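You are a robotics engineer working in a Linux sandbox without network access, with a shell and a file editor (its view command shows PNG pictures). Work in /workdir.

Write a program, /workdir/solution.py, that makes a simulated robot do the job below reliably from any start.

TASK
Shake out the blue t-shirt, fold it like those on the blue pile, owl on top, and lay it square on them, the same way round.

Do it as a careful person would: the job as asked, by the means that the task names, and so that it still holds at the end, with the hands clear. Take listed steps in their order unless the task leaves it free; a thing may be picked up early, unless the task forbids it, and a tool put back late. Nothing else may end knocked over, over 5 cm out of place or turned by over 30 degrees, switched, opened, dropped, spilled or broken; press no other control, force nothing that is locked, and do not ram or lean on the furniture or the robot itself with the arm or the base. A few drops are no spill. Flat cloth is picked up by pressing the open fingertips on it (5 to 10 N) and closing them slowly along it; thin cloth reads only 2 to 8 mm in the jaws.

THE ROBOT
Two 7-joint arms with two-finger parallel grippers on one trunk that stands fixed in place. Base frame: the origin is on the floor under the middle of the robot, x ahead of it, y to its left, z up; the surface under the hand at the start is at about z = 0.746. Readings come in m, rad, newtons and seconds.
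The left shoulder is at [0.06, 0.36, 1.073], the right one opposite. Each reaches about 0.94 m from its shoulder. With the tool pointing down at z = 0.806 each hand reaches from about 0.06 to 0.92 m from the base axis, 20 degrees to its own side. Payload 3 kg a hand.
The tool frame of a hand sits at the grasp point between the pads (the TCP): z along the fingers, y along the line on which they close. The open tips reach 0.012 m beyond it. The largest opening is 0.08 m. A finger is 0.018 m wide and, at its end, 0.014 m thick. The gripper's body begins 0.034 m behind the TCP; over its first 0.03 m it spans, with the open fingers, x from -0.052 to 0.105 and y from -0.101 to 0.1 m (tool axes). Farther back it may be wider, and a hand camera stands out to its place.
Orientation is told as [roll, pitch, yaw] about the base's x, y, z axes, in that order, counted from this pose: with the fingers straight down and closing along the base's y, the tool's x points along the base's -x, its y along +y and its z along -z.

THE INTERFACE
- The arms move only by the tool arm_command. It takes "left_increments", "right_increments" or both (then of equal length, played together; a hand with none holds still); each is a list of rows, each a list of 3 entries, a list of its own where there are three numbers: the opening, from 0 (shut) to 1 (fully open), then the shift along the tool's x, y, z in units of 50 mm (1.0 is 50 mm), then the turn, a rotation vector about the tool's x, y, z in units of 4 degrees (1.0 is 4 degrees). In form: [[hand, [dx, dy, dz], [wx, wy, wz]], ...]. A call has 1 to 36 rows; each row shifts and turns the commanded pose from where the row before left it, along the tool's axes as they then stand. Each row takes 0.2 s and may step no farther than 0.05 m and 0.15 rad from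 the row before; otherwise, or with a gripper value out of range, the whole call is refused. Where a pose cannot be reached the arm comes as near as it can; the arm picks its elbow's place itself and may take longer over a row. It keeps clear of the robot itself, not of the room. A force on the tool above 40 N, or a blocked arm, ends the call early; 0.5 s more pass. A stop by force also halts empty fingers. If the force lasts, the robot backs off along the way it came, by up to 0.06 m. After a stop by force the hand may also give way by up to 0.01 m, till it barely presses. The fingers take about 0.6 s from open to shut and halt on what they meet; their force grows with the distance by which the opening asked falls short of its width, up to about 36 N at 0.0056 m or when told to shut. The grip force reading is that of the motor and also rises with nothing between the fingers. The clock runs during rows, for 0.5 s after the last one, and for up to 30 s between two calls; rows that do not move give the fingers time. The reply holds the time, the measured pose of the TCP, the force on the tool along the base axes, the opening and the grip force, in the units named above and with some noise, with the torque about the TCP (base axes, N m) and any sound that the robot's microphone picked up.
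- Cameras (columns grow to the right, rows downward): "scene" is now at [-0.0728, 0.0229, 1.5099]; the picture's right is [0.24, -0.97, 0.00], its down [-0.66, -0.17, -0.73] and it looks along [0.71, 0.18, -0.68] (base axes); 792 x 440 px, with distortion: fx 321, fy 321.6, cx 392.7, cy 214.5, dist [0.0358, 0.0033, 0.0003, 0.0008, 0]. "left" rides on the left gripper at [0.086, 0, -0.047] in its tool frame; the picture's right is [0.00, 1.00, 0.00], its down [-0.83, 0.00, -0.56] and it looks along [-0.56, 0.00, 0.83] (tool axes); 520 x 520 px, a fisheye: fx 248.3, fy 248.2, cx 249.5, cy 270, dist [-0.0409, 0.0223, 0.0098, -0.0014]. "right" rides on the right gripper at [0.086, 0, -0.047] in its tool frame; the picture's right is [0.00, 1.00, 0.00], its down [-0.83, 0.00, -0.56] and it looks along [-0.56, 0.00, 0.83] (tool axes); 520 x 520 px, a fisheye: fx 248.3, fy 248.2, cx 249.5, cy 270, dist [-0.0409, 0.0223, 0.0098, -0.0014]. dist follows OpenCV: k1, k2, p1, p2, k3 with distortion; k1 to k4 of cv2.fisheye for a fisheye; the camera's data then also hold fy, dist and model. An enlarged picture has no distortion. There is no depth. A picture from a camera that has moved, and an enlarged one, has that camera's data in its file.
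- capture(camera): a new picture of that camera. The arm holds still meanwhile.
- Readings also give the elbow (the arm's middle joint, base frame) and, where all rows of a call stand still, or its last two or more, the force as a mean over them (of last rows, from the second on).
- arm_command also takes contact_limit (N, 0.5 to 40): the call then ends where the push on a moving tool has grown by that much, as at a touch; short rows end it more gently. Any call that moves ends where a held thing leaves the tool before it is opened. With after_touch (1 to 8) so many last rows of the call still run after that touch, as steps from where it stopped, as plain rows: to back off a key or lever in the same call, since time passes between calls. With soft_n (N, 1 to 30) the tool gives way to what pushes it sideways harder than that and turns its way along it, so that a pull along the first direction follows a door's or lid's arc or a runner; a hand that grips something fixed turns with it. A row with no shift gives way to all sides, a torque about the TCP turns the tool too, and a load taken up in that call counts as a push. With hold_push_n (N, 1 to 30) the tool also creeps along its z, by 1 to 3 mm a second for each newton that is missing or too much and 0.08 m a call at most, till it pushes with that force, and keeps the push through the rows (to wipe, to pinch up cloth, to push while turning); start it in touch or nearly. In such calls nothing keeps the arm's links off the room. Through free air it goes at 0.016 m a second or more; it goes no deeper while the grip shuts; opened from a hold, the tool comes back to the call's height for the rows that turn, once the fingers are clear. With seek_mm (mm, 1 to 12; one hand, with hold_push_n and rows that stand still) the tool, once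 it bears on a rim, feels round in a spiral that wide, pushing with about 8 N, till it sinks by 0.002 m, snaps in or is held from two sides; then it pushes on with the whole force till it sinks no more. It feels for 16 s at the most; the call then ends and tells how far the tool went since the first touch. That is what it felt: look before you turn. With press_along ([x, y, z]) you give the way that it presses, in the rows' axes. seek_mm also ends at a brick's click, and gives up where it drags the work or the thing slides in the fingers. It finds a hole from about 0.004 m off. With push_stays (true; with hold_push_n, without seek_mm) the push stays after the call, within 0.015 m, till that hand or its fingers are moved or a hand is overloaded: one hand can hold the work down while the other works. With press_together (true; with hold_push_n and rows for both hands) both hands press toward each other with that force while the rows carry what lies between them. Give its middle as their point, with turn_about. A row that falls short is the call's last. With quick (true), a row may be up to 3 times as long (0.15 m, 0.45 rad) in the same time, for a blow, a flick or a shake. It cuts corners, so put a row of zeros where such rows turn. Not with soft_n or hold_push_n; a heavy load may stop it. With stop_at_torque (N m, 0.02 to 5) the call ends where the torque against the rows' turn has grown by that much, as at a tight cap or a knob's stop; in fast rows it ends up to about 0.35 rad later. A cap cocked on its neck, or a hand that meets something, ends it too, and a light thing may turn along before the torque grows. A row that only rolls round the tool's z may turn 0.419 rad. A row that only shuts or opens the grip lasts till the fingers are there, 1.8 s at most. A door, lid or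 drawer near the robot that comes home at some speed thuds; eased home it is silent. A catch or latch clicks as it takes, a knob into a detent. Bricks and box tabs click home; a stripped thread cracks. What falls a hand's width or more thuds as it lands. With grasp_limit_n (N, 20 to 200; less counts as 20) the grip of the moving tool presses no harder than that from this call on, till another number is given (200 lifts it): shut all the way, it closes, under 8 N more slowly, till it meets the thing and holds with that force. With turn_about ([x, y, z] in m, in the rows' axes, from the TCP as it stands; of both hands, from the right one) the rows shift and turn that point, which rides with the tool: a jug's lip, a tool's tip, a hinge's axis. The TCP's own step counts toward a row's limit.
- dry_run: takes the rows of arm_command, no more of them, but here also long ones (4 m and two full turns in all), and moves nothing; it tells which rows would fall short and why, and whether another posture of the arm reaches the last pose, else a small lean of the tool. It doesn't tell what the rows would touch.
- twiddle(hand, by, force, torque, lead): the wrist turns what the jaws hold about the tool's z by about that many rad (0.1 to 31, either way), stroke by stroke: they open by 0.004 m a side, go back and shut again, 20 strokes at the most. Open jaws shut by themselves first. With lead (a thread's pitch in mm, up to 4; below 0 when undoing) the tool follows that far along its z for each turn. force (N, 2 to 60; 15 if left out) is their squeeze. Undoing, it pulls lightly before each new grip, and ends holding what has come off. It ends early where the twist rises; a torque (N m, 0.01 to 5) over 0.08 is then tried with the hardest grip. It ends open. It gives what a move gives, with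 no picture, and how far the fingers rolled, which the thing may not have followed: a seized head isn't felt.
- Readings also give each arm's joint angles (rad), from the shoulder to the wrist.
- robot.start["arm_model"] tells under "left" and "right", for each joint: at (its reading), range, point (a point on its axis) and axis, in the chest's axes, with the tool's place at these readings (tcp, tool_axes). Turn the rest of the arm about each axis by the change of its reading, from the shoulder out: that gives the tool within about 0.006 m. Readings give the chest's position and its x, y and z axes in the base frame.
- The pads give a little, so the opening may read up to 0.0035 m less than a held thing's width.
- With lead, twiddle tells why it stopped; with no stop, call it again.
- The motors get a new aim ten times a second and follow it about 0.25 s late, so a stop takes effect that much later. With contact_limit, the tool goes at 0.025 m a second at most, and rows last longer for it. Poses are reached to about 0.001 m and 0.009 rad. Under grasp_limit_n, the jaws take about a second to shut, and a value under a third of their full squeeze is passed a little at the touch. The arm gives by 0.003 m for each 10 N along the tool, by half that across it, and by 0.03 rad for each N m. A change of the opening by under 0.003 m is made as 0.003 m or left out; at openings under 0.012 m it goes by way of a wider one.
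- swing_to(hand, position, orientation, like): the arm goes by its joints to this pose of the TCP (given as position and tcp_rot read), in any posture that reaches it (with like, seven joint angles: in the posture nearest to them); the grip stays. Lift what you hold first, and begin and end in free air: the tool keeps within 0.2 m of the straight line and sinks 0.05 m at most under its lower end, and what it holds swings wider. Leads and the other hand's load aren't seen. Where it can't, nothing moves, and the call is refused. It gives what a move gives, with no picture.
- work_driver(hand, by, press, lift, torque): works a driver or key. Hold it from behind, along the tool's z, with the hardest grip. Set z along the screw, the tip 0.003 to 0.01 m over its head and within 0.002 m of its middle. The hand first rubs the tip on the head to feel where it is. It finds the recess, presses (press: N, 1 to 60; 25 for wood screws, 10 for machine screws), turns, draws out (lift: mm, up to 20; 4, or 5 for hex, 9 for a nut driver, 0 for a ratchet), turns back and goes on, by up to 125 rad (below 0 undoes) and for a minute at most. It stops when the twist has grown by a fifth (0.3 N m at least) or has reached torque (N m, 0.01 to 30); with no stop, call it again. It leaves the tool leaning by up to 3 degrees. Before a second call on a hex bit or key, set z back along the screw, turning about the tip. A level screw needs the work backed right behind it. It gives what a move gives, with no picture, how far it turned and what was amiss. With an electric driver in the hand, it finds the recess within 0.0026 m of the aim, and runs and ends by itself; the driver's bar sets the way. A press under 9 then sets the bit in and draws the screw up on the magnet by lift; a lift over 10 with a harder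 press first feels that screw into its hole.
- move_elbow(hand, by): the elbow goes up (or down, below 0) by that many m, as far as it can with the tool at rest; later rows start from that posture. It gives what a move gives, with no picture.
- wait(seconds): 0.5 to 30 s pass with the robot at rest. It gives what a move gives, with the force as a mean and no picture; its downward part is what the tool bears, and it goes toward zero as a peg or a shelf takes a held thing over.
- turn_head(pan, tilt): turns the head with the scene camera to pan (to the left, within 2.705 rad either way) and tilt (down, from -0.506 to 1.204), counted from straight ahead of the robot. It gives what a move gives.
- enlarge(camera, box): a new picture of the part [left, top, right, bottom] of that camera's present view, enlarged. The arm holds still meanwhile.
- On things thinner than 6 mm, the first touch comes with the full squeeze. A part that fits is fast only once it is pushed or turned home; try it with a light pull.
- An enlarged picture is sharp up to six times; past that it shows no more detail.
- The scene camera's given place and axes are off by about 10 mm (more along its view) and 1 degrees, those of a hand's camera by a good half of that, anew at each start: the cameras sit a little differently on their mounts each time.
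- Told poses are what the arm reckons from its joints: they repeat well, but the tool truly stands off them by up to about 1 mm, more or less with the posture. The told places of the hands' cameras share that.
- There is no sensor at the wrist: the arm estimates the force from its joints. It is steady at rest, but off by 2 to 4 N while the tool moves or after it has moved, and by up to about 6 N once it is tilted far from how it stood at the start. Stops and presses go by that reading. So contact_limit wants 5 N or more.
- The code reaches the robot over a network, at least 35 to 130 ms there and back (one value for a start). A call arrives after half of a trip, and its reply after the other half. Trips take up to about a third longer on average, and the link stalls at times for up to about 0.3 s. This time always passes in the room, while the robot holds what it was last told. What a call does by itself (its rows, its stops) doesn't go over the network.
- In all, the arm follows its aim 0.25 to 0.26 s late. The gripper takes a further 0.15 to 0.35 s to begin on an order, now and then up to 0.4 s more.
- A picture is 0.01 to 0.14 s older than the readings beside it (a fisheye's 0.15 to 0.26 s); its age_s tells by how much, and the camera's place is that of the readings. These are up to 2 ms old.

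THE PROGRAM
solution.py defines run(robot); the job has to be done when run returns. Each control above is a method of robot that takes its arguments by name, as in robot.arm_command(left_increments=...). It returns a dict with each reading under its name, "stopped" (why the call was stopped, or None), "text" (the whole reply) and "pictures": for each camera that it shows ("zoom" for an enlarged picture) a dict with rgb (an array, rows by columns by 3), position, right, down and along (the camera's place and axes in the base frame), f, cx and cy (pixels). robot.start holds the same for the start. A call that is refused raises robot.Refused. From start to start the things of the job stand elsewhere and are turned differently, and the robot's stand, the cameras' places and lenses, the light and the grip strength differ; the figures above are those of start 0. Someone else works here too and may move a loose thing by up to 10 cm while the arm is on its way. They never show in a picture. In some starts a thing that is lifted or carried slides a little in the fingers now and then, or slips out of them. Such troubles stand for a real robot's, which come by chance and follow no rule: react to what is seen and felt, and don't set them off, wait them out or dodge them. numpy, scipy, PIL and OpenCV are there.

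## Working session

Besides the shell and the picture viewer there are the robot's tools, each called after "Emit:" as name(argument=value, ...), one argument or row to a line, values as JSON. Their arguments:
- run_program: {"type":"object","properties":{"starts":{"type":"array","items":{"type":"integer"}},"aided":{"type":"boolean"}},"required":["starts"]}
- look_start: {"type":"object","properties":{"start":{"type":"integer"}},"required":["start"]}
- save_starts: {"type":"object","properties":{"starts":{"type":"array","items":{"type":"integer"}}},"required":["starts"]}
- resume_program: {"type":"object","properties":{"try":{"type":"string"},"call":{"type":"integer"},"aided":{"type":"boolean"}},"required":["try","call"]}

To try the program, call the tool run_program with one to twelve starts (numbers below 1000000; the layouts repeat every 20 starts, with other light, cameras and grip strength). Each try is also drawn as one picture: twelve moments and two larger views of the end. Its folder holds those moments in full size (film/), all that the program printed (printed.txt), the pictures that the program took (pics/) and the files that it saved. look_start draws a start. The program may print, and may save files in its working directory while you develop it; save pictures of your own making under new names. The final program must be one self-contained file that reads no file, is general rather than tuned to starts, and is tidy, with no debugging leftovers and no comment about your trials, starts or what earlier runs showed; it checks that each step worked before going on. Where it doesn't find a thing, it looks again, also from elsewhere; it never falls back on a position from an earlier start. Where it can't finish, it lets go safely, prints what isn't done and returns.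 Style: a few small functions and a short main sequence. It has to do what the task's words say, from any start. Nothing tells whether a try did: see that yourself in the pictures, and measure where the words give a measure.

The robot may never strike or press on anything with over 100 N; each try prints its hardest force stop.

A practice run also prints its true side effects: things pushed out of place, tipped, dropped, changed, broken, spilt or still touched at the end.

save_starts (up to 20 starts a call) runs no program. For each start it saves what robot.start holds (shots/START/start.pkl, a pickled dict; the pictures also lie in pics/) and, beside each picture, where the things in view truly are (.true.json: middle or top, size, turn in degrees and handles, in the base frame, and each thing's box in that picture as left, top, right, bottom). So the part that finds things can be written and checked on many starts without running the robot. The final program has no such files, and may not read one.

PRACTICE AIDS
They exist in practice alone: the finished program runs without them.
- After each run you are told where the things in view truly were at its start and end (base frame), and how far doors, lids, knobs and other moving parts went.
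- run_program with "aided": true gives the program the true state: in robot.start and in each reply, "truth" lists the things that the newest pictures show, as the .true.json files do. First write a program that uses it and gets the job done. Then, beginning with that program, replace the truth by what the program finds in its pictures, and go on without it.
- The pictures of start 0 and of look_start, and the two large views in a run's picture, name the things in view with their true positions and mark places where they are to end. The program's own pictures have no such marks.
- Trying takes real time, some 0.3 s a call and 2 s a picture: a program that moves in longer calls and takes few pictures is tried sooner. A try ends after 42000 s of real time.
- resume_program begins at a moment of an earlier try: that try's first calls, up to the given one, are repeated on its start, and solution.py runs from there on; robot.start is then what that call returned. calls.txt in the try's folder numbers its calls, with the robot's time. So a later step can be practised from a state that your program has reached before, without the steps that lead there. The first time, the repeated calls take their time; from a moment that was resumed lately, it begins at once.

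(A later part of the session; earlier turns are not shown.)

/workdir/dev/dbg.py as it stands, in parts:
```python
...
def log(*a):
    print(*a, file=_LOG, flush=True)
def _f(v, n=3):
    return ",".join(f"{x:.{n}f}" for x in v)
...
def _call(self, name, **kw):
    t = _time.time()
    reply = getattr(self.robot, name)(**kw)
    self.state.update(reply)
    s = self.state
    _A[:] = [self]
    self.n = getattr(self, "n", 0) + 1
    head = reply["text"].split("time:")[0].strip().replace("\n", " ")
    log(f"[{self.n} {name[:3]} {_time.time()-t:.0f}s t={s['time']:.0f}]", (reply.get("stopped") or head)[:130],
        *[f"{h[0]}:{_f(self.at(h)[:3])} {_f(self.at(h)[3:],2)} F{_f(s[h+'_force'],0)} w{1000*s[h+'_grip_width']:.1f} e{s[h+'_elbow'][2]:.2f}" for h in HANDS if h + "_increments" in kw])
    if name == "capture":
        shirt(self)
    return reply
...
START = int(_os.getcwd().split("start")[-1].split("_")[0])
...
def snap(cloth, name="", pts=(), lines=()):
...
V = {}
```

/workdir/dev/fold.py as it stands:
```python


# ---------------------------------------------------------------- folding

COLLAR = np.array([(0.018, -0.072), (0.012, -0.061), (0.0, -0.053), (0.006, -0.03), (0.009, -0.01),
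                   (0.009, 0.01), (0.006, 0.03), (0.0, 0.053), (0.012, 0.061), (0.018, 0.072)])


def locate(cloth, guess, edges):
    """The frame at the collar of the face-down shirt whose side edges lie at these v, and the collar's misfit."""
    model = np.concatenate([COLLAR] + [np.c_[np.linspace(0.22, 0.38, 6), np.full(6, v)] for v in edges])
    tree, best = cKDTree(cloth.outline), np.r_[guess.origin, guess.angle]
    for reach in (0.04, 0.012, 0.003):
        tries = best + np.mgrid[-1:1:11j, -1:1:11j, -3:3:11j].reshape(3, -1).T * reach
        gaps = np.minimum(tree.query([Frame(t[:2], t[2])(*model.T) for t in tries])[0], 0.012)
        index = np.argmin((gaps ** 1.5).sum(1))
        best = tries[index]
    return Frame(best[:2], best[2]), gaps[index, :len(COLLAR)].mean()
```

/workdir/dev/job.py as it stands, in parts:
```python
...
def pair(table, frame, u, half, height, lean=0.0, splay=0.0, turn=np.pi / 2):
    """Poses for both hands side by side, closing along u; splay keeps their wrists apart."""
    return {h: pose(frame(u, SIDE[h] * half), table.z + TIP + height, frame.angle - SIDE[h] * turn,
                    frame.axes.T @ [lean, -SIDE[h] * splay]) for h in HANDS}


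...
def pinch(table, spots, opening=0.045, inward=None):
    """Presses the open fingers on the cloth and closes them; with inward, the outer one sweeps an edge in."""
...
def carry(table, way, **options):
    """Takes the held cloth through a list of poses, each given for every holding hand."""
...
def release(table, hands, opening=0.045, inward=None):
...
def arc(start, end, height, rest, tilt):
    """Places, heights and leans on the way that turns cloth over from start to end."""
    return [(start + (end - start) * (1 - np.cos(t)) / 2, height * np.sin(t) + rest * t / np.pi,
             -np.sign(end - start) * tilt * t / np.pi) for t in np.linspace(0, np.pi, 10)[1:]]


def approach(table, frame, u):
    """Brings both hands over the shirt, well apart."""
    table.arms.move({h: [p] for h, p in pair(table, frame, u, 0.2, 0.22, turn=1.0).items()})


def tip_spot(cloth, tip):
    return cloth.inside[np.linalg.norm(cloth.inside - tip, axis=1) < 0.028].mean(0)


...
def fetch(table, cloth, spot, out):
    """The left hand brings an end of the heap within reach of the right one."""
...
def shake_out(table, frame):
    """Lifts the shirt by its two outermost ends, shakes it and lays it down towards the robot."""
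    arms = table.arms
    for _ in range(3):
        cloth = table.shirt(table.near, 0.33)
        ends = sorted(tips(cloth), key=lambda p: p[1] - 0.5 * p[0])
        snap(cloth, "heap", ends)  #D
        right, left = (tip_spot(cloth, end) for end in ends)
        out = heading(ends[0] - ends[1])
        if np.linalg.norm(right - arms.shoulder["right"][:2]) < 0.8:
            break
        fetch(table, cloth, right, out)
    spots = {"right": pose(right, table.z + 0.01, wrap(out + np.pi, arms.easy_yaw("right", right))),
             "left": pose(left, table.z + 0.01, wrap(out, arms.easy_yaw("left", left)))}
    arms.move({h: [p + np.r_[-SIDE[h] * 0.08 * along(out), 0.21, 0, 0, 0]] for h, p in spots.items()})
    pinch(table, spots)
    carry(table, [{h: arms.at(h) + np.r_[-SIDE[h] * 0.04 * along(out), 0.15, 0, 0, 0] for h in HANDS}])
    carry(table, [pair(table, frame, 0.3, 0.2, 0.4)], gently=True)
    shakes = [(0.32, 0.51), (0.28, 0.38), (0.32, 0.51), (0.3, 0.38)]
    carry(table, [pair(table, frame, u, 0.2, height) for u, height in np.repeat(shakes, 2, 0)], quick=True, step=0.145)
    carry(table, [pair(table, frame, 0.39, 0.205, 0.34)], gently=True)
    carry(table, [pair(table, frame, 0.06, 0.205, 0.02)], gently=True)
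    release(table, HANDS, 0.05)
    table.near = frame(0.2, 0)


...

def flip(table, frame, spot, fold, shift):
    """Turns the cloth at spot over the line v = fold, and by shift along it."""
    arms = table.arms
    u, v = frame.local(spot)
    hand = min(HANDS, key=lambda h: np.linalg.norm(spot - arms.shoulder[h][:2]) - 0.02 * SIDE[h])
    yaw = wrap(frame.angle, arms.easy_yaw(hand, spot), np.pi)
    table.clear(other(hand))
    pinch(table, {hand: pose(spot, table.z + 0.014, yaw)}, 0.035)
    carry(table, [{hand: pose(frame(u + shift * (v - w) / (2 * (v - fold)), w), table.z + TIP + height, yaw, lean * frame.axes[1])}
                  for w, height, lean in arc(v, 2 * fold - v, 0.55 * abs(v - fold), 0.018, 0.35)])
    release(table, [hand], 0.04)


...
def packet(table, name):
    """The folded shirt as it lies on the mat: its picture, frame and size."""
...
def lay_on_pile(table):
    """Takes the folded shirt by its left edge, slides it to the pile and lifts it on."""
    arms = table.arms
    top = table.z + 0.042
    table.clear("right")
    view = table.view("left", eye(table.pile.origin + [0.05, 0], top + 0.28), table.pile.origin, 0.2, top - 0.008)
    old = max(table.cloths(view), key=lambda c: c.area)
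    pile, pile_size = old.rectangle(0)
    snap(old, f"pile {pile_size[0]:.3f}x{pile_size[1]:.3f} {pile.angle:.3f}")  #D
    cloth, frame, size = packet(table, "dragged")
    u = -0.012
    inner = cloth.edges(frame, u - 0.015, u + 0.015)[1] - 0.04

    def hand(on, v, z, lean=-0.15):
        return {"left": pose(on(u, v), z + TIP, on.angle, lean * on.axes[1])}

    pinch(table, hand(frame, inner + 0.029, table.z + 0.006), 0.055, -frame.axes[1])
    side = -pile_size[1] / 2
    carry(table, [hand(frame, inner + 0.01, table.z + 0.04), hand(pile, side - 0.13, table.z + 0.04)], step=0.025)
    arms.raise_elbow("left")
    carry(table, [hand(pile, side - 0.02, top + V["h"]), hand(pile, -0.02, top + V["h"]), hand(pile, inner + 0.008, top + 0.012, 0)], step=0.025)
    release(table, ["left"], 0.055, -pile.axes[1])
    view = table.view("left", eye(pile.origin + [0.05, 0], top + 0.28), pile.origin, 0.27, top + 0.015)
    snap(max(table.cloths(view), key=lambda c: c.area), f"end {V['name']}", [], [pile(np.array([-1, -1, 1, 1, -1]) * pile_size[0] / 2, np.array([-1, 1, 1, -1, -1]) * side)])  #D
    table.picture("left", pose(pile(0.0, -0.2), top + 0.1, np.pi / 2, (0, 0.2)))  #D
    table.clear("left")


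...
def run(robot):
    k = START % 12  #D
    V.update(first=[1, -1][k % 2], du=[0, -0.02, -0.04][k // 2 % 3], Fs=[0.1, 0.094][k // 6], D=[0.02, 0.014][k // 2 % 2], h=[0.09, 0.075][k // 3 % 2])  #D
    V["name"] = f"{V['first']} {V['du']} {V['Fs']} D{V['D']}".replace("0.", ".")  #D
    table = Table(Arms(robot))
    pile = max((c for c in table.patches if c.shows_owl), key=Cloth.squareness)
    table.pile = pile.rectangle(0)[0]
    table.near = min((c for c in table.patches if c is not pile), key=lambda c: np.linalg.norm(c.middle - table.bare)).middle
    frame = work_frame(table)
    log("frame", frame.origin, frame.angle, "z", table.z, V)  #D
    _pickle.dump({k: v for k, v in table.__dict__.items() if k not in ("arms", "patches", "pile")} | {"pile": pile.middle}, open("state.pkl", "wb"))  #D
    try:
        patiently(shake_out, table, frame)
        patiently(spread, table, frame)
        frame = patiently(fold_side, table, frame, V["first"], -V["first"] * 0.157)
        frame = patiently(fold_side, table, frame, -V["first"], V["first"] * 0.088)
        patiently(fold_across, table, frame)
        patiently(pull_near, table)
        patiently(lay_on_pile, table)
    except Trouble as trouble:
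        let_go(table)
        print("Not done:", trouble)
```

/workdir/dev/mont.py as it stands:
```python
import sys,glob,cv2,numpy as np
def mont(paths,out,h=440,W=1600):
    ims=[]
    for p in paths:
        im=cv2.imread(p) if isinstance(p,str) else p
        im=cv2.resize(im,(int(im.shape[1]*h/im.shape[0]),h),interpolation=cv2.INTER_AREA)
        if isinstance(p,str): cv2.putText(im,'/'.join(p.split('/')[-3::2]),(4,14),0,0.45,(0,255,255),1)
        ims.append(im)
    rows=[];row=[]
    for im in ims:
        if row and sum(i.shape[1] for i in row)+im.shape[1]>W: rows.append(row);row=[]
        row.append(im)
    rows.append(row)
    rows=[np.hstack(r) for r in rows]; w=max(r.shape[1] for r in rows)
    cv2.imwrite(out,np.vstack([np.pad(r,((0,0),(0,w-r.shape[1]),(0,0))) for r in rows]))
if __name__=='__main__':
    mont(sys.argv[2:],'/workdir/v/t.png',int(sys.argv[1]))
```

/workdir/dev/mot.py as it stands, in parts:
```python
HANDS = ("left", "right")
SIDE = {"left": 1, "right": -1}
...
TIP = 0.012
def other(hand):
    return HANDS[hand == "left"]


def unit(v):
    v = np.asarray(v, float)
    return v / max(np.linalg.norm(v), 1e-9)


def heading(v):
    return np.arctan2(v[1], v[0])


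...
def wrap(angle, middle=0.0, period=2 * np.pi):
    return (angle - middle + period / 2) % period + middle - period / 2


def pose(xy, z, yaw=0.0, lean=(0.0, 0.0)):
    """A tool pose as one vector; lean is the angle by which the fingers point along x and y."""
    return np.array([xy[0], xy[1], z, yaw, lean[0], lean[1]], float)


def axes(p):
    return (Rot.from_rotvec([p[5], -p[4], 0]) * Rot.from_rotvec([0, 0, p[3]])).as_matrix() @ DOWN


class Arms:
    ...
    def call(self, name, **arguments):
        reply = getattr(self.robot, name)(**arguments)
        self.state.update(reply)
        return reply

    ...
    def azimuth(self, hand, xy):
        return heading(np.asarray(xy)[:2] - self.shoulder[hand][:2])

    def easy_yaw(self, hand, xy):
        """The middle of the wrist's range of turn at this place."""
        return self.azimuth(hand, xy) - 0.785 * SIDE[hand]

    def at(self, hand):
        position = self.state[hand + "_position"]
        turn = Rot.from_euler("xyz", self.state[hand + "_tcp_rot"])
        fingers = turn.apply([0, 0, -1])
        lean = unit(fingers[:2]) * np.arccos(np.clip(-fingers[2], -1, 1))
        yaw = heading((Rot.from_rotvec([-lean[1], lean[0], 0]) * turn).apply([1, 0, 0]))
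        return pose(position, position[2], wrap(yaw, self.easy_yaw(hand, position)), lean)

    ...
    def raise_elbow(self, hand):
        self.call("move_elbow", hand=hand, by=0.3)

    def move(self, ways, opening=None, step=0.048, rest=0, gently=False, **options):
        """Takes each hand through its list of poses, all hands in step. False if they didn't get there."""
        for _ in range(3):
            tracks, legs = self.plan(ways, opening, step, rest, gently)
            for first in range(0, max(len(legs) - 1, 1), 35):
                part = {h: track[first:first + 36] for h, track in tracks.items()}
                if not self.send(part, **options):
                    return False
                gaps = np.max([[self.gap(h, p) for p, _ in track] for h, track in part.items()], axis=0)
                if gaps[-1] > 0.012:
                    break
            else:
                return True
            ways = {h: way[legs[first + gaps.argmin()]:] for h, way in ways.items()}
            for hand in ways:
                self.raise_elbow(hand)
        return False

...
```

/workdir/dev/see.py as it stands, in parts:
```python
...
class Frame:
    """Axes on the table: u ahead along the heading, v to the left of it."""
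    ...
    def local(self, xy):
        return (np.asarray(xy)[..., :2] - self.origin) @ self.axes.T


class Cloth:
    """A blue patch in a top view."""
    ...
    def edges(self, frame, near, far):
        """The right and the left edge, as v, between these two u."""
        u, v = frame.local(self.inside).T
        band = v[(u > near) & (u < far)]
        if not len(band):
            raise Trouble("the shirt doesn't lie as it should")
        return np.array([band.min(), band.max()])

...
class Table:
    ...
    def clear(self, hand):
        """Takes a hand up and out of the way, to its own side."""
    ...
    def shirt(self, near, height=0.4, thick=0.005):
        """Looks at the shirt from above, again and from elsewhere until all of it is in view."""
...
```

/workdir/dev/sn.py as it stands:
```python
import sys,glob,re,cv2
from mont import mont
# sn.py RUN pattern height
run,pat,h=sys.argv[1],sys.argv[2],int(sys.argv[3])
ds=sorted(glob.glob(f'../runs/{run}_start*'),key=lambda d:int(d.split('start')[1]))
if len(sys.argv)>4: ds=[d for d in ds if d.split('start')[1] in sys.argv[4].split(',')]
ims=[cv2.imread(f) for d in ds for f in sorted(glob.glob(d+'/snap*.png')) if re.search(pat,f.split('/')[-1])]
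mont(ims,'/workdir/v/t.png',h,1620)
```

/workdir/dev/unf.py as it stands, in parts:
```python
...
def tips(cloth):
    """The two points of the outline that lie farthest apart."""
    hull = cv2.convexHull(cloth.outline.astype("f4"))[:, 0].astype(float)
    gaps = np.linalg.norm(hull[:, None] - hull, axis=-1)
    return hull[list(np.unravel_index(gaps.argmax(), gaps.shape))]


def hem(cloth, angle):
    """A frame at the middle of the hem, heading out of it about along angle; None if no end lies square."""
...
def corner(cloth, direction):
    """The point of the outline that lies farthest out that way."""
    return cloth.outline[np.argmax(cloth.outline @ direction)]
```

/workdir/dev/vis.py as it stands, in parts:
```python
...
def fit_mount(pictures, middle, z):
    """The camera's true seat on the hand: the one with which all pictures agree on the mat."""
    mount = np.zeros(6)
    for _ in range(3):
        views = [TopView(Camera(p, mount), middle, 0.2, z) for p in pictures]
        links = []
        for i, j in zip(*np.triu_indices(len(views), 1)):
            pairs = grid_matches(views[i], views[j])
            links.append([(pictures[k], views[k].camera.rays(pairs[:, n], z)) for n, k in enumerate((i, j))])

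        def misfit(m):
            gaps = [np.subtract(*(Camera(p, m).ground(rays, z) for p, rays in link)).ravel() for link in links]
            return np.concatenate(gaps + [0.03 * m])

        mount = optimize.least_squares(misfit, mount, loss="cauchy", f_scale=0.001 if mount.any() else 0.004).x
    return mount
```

View /workdir/v/t.png

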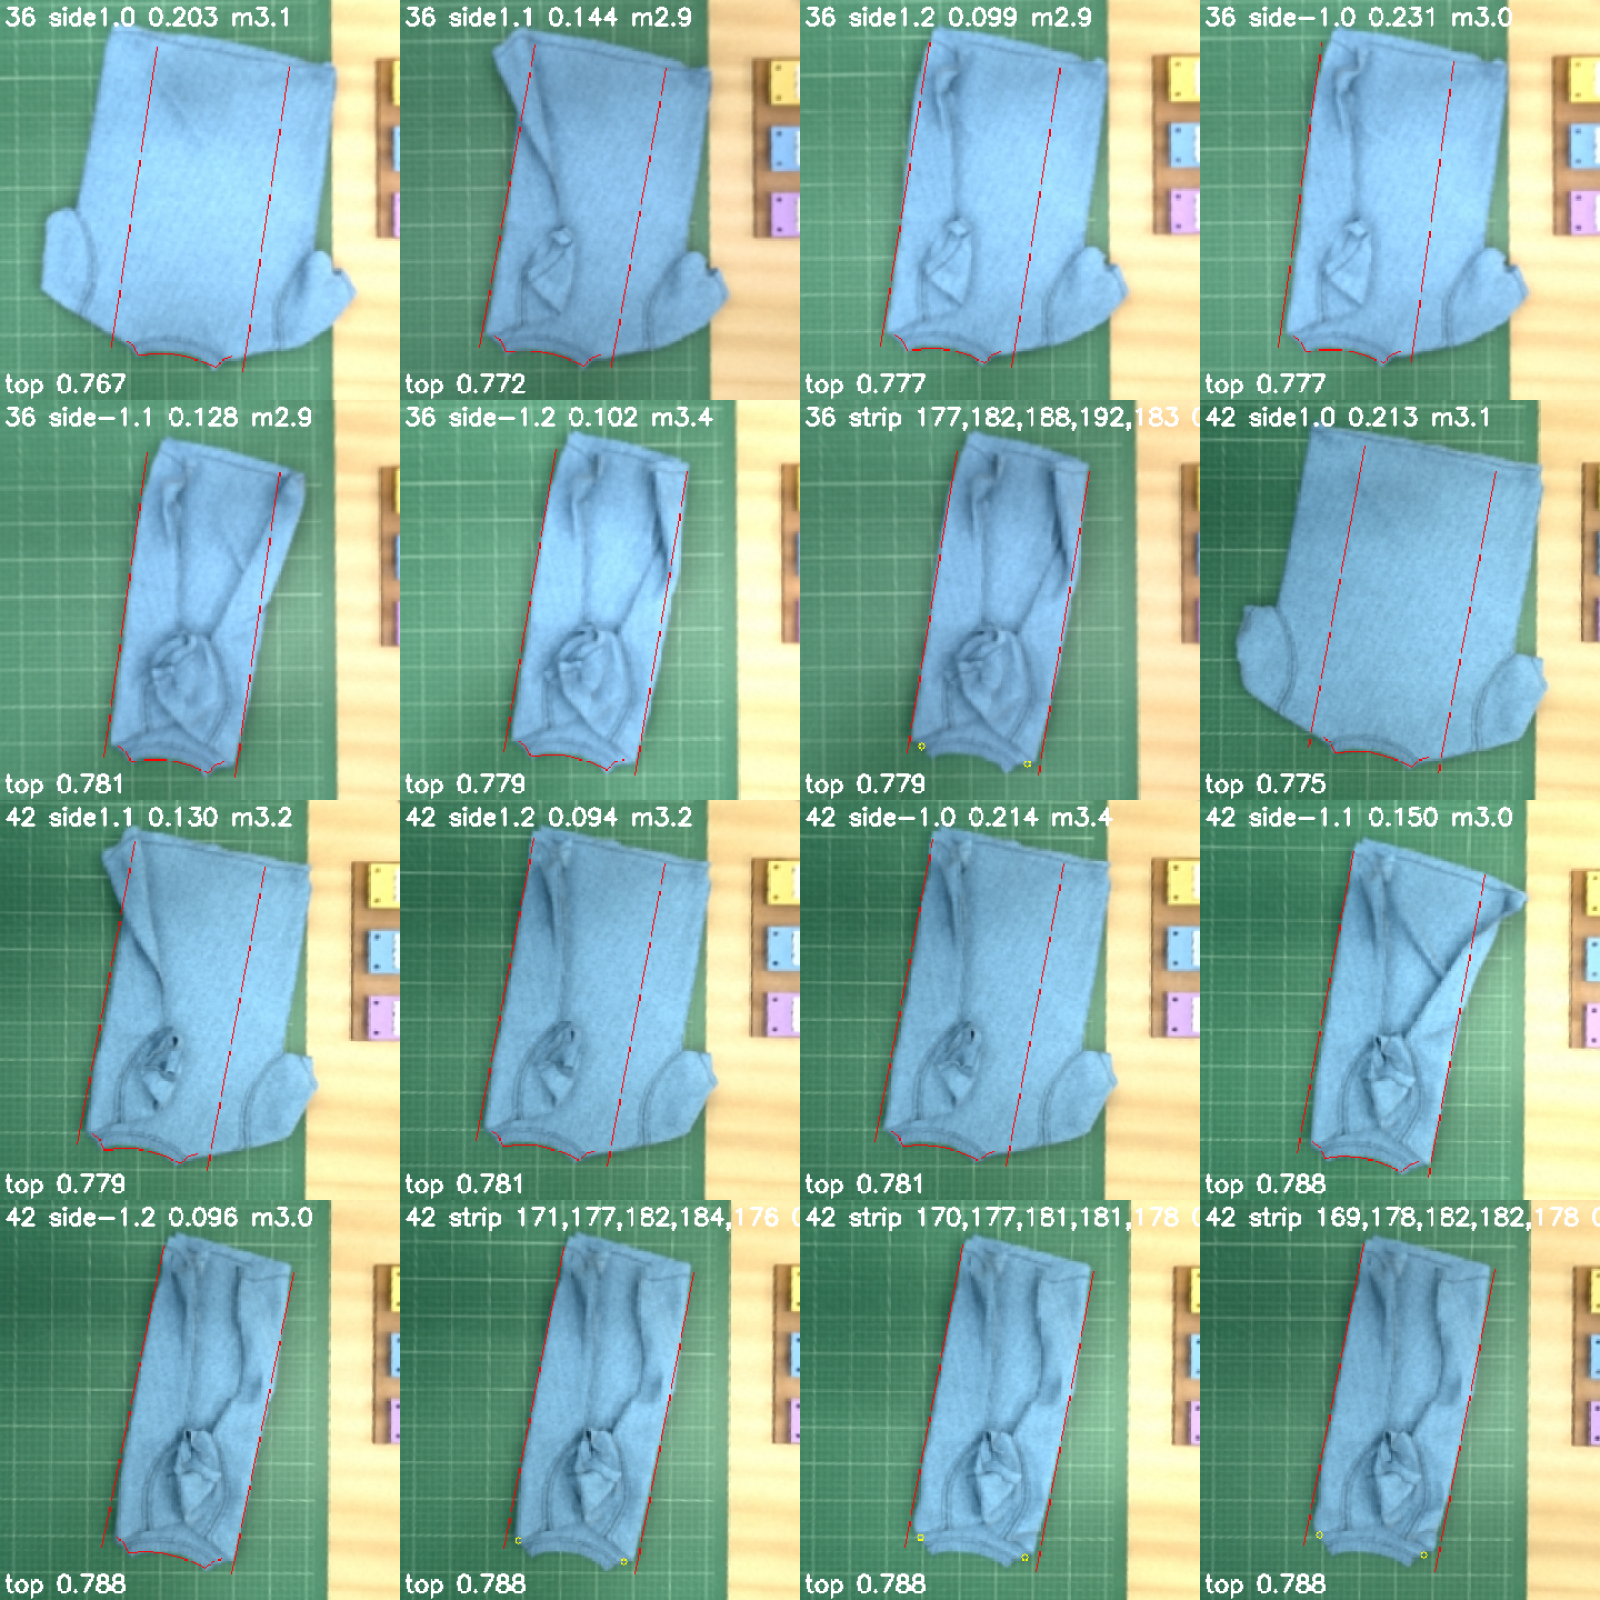

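```bash
cd /workdir/dev; grep -n "strip" -B6 -A16 e9.py | cut -c1-230; grep -n "strip" -A12 e10.py | cut -c1-230;  python3 sn.py 013 'strip|cross' 265
```

```text
97-            zone = (u < 0.2) if out[u < 0.2].max() > 0.125 else (u > 0.36) if out[u > 0.36].max() > 0.115 else u > 0
98-            top = out[zone].max()
99-            name = f"side{side}.{attempt} {top:.3f} m{1000*misfit:.1f}"
100-            lines = [frame(*COLLAR.T), frame([0, 0.415], 0.09), frame([0, 0.415], -0.09)]
101-            if top < 0.112 or attempt == 4:
102-                if side < 0:
103:                    snap(cloth, "strip " + name[6:], [], lines)
104-                break
105-            tip = np.median(cloth.outline[zone & (out > top - 0.004)], axis=0)
106-            spot = tip_spot(cloth, tip)
107-            snap(cloth, name, [spot], lines)
108-            log("frame", frame.origin.round(3), round(frame.angle, 3))
109-            flip(table, frame, spot, side * F, rise)
110-    return locate(cloth, frame, [0.09, -0.09])[0], cloth
111-
112-def run(robot):
113-    arms = Arms(robot)
114-    table = Table(arms)
115-    pile = max((c for c in table.patches if c.shows_owl), key=Cloth.squareness)
116-    table.pile = pile.rectangle(0)[0]
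117-    near = min((c for c in table.patches if c is not pile), key=lambda c: np.linalg.norm(c.middle - table.bare)).middle
118-    frame = work_frame(table)
119-    k = START % 12
103:                    snap(cloth, f"strip F{Fs} o{opening}", [], lines)
104-                break
105-            tip = np.median(cloth.outline[zone & (out > top - 0.004)], axis=0)
106-            spot = tip_spot(cloth, tip)
107-            snap(cloth, name, [spot], lines)
108-            log("frame", frame.origin.round(3), round(frame.angle, 3))
109-            sleeve = frame.local(spot)[0] < 0.2 and top > 0.15
110-            flip(table, frame, spot, side * (Fs if sleeve else Fh), 0.5, opening, 0.018)
111-    return locate(cloth, frame, [0.085, -0.085])[0], cloth
112-
113-def packet(table, near, name, angle):
114-    cloth = table.shirt(near, 0.3)
115-    cloth = max(table.cloths(TopView(cloth.view.camera, near, 0.25, table.z + 0.018)), key=lambda c: c.area)
```

View /workdir/v/t.png

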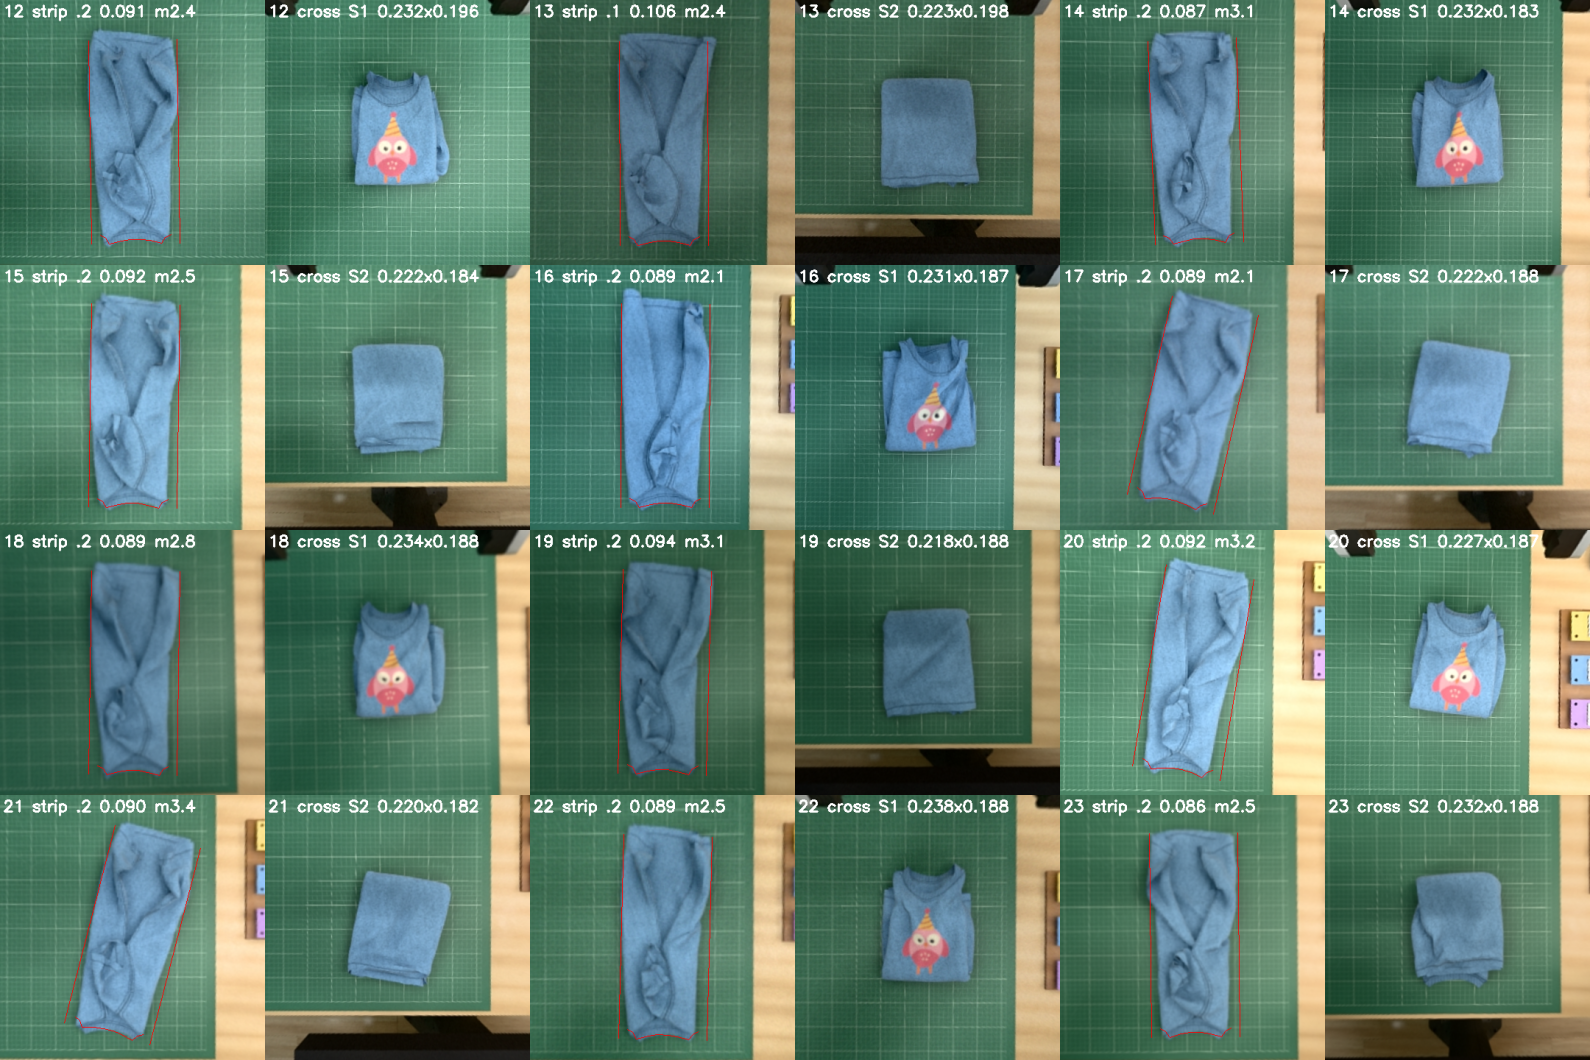

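```bash
cd /workdir/dev; sed -n 120,150p e9.py | cut -c1-230 | grep -n -A12 "fold_sides"; grep -n -A12 "= fold_sides" e10.py | cut -c1-230
```

```text
4:    frame, cloth = fold_sides(table, frame, 0.086, rise)
5-    u, v = frame.local(cloth.outline).T
6-    length = np.median(u[(abs(v) < 0.05) & (u > 0.3)])
7-    log("length", length)
8-    arms.move({h: [p] for h, p in pair(table, frame, 0.22, 0.2, 0.22, turn=1.0).items()})
9-    if S == 0:
10-        grab(table, pair(table, frame, 0.022, 0.07, 0, splay=0.15), thick=0.004)
11-        carry(table, frame, 0.07, arc(0.022, 0.405, 0.15, 0.035, 0.5, 10), splay=0.15)
12-    else:
13-        grab(table, pair(table, frame, length - 0.012, 0.068, 0, splay=0.15), thick=0.004)
14-        carry(table, frame, 0.068, arc(length - 0.012, 0.455 - length + 0.012, 0.14, 0.035, 0.5, 10), splay=0.15)
15-    arms.grip(HANDS, 0.04)
16-    carry(table, frame, 0.1, [(frame.local(arms.at("left"))[0], 0.14)], splay=0.15)
131:    frame, cloth = fold_sides(table, frame, Fs, 0.08, opening)
132-    arms.move({h: [p] for h, p in pair(table, frame, 0.22, 0.2, 0.22, turn=1.0).items()})
133-    grab(table, pair(table, frame, 0.024, 0.073, 0, splay=0.15), opening, thick=0.004)
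134-    carry(table, frame, 0.073, arc(0.024, 0.395, 0.15, 0.03, 0.5, 10), splay=0.15)
135-    arms.grip(HANDS, 0.04)
136-    carry(table, frame, 0.1, [(frame.local(arms.at("left"))[0], 0.14)], splay=0.15)
137-    top = table.z + 0.042
138-    table.clear("right")
139-    view = table.view("left", eye(table.pile.origin + [0.05, 0], top + 0.28), table.pile.origin, 0.2, top - 0.005)
140-    pile = max(table.cloths(view), key=lambda c: c.area)
141-    table.pile, psize = pile.rectangle(0)
142-    P = table.pile
143-    snap(pile, f"pile {psize[0]:.3f}x{psize[1]:.3f}")
```

```bash
cd /workdir/dev; cp job.py job_016.py; python3 - <<'EOF'
s=open('mot.py').read()
s=s.replace('''    def move(self, ways''','''    def untwist(self, hand):
        """Brings the arm back into its upright posture, with the tool where it is."""
        angles = list(self.state[hand + "_joint angles"])
        if abs(angles[2]) > 0.3:
            angles[0], angles[2], angles[4] = -SIDE[hand] * self.azimuth(hand, self.at(hand)), 0.0, 0.0
            self.call("swing_to", hand=hand, position=self.state[hand + "_position"],
                      orientation=self.state[hand + "_tcp_rot"], like=angles)

    def move(self, ways''')
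open('mot.py','w').write(s)
s=open('dbg.py').read()
s=s.replace('''e{s[h+'_elbow'][2]:.2f}" for h in HANDS if h + "_increments" in kw])''','''e{s[h+'_elbow'][2]:.2f} q{_f(s[h+'_joint angles'][:3],1)}" for h in HANDS if h + "_increments" in kw or kw.get("hand") == h])''')
open('dbg.py','w').write(s)
s=open('job.py').read()
def sub(a,b,new):
    global s
    i=s.index(a); j=s.index(b,i); s=s[:i]+new+s[j:]
sub("    for _ in range(3):\n        cloth = table.shirt(table.near, 0.33)","    spots = {\"right\": pose(right",'''    cloth = table.shirt(table.near, 0.33)
    ends = sorted(tips(cloth), key=lambda p: p[1] - 0.5 * p[0])
    leftward = ends[1] - cloth.middle
    for _ in range(3):
        snap(cloth, "heap", ends)  #D
        right, left = (tip_spot(cloth, end) for end in ends)
        out = heading(ends[0] - ends[1])
        if np.linalg.norm(right - arms.shoulder["right"][:2]) < 0.8:
            break
        fetch(table, cloth, right, out)
        cloth = table.shirt(table.near, 0.33)
        end = corner(cloth, leftward)
        ends = max(cloth.outline, key=lambda p: np.linalg.norm(p - end)), end
''')
sub("def flip(","def packet(",'''def flip(table, frame, spot, fold, height, shift=0.0):
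    """Turns the cloth at spot over the line v = fold, and by shift along it."""
    arms = table.arms
    u, v = frame.local(spot)
    hand = min(HANDS, key=lambda h: np.linalg.norm(spot - arms.shoulder[h][:2]) - 0.02 * SIDE[h])
    yaw = wrap(frame.angle, arms.easy_yaw(hand, spot), np.pi)
    table.clear(other(hand))
    pinch(table, {hand: pose(spot, table.z + 0.014, yaw)}, 0.035)
    carry(table, [{hand: pose(frame(u + shift * (v - w) / (2 * (v - fold)), w), table.z + TIP + z, yaw, lean * frame.axes[1])}
                  for w, z, lean in arc(v, 2 * fold - v, height, 0.018, 0.35)])
    release(table, [hand], 0.04)


def fold_side(table, frame, side, opposite):
    """Turns in the sleeve and the hem's corner of one side; the other side's edge lies at v = opposite."""
    for attempt in range(5):
        cloth = table.shirt(table.near)
        frame, misfit = locate(cloth, frame, [opposite])
        u, v = frame.local(cloth.outline).T
        out = side * v
        sleeve = out[u < 0.2].max() > 0.135 and (attempt or V["H"] != 3)
        zone = (u < 0.2) if sleeve else (u > 0.36) if out[u > 0.36].max() > 0.108 else u > 0
        snap(cloth, f"side{side}.{attempt} {out[zone].max():.3f} H{V['H']}", [], [frame(*COLLAR.T), frame([0, 0.415], 0.09), frame([0, 0.415], -0.09)])  #D
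        if out[zone].max() < 0.108 or attempt == 4:
            return frame
        if not sleeve and V["H"] == 2 and attempt == 1:
            zone = abs(u - 0.355) < 0.005
        tip = np.median(cloth.outline[zone & (out > out[zone].max() - 0.004)], axis=0)
        spot = tip_spot(cloth, tip)
        if sleeve:
            flip(table, frame, spot, side * 0.098, 0.55 * (side * frame.local(spot)[1] - 0.098))
        else:
            flip(table, frame, spot, side * 0.08, [0.03, 0.07, 0.055, 0.04][V["H"]], [0, 0.01, 0, 0][V["H"]])


def fold_across(table, frame):
    """Takes the strip by its shoulders and lays them over on the hem."""
    cloth = table.shirt(table.near)
    frame, _ = locate(cloth, frame, [0.088, -0.088])
    widths = [np.ptp(cloth.edges(frame, u, u + 0.03)) for u in (0.04, 0.12, 0.2, 0.28, 0.36)]  #D
    near, far = (frame(u, cloth.edges(frame, u - 0.03, u + 0.03).mean()) for u in (0.07, 0.35))
    frame = Frame(near - 0.07 * unit(far - near), heading(far - near))
    u, v = frame.local(cloth.inside).T
    grips = {h: u[abs(v - SIDE[h] * 0.075) < 0.003].min() + V["D"] + 0.008 * table.misses for h in HANDS}
    snap(cloth, "strip " + _f(widths).replace("0.", "") + f" H{V['H']}", [frame(grips[h], SIDE[h] * 0.072) for h in HANDS], [frame([0, 0.415], 0.09), frame([0, 0.415], -0.09)])  #D
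    log("grips", grips)  #D
    approach(table, frame, 0.22)
    pinch(table, {h: pair(table, frame, grips[h], 0.072, 0.002, 0.05, 0.15)[h] for h in HANDS})
    arcs = [[pair(table, frame, u, 0.072, height, lean, 0.15)[h] for u, height, lean in arc(grips[h], 0.438 - grips[h], 0.15, 0.028, 0.5)] for h in HANDS]
    carry(table, [dict(zip(HANDS, poses)) for poses in zip(*arcs)])
    release(table, HANDS, 0.04)
    table.near = frame(0.31, 0)


''')
s=s.replace('''    u = -0.012
''','''    arms.untwist("left")
    u = -0.012
''').replace('''    arms.raise_elbow("left")
''','').replace('top + V["h"]','top + 0.09')
s=s.replace('''    for _ in range(3):
        try:
            return step''','''    for table.misses in range(3):
        try:
            return step''')
sub("    k = START % 12","    table = Table",'''    k = START % 12  #D
    V.update(H=k % 4, D=[0.013, 0.02, 0.027][k // 4])  #D
    V["name"] = f"H{V['H']} D{V['D']}".replace("0.", ".")  #D
''')
s=s.replace("max((c for c in table.patches if c.shows_owl), key=Cloth.squareness)","max(table.patches, key=Cloth.squareness)")
s=s.replace('frame, V["first"], -V["first"] * 0.157)','frame, 1, -0.157)').replace('frame, -V["first"], V["first"] * 0.088)','frame, -1, 0.086)')
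s=s.replace('''    except Trouble as trouble:
''','''    except Trouble as trouble:
        log("TROUBLE", trouble)  #D
''')
s=s.replace('''        print("Not done:", trouble)
''','''        print("Not done:", trouble)
        snap(table.shirt(table.near), "trouble")  #D
''')
open('job.py','w').write(s)
EOF
./build.sh head.py mot.py vis.py see.py unf.py fold.py dbg.py job.py; python3 -m pyflakes ../solution.py 2>/dev/null | head
```

```text
built
```

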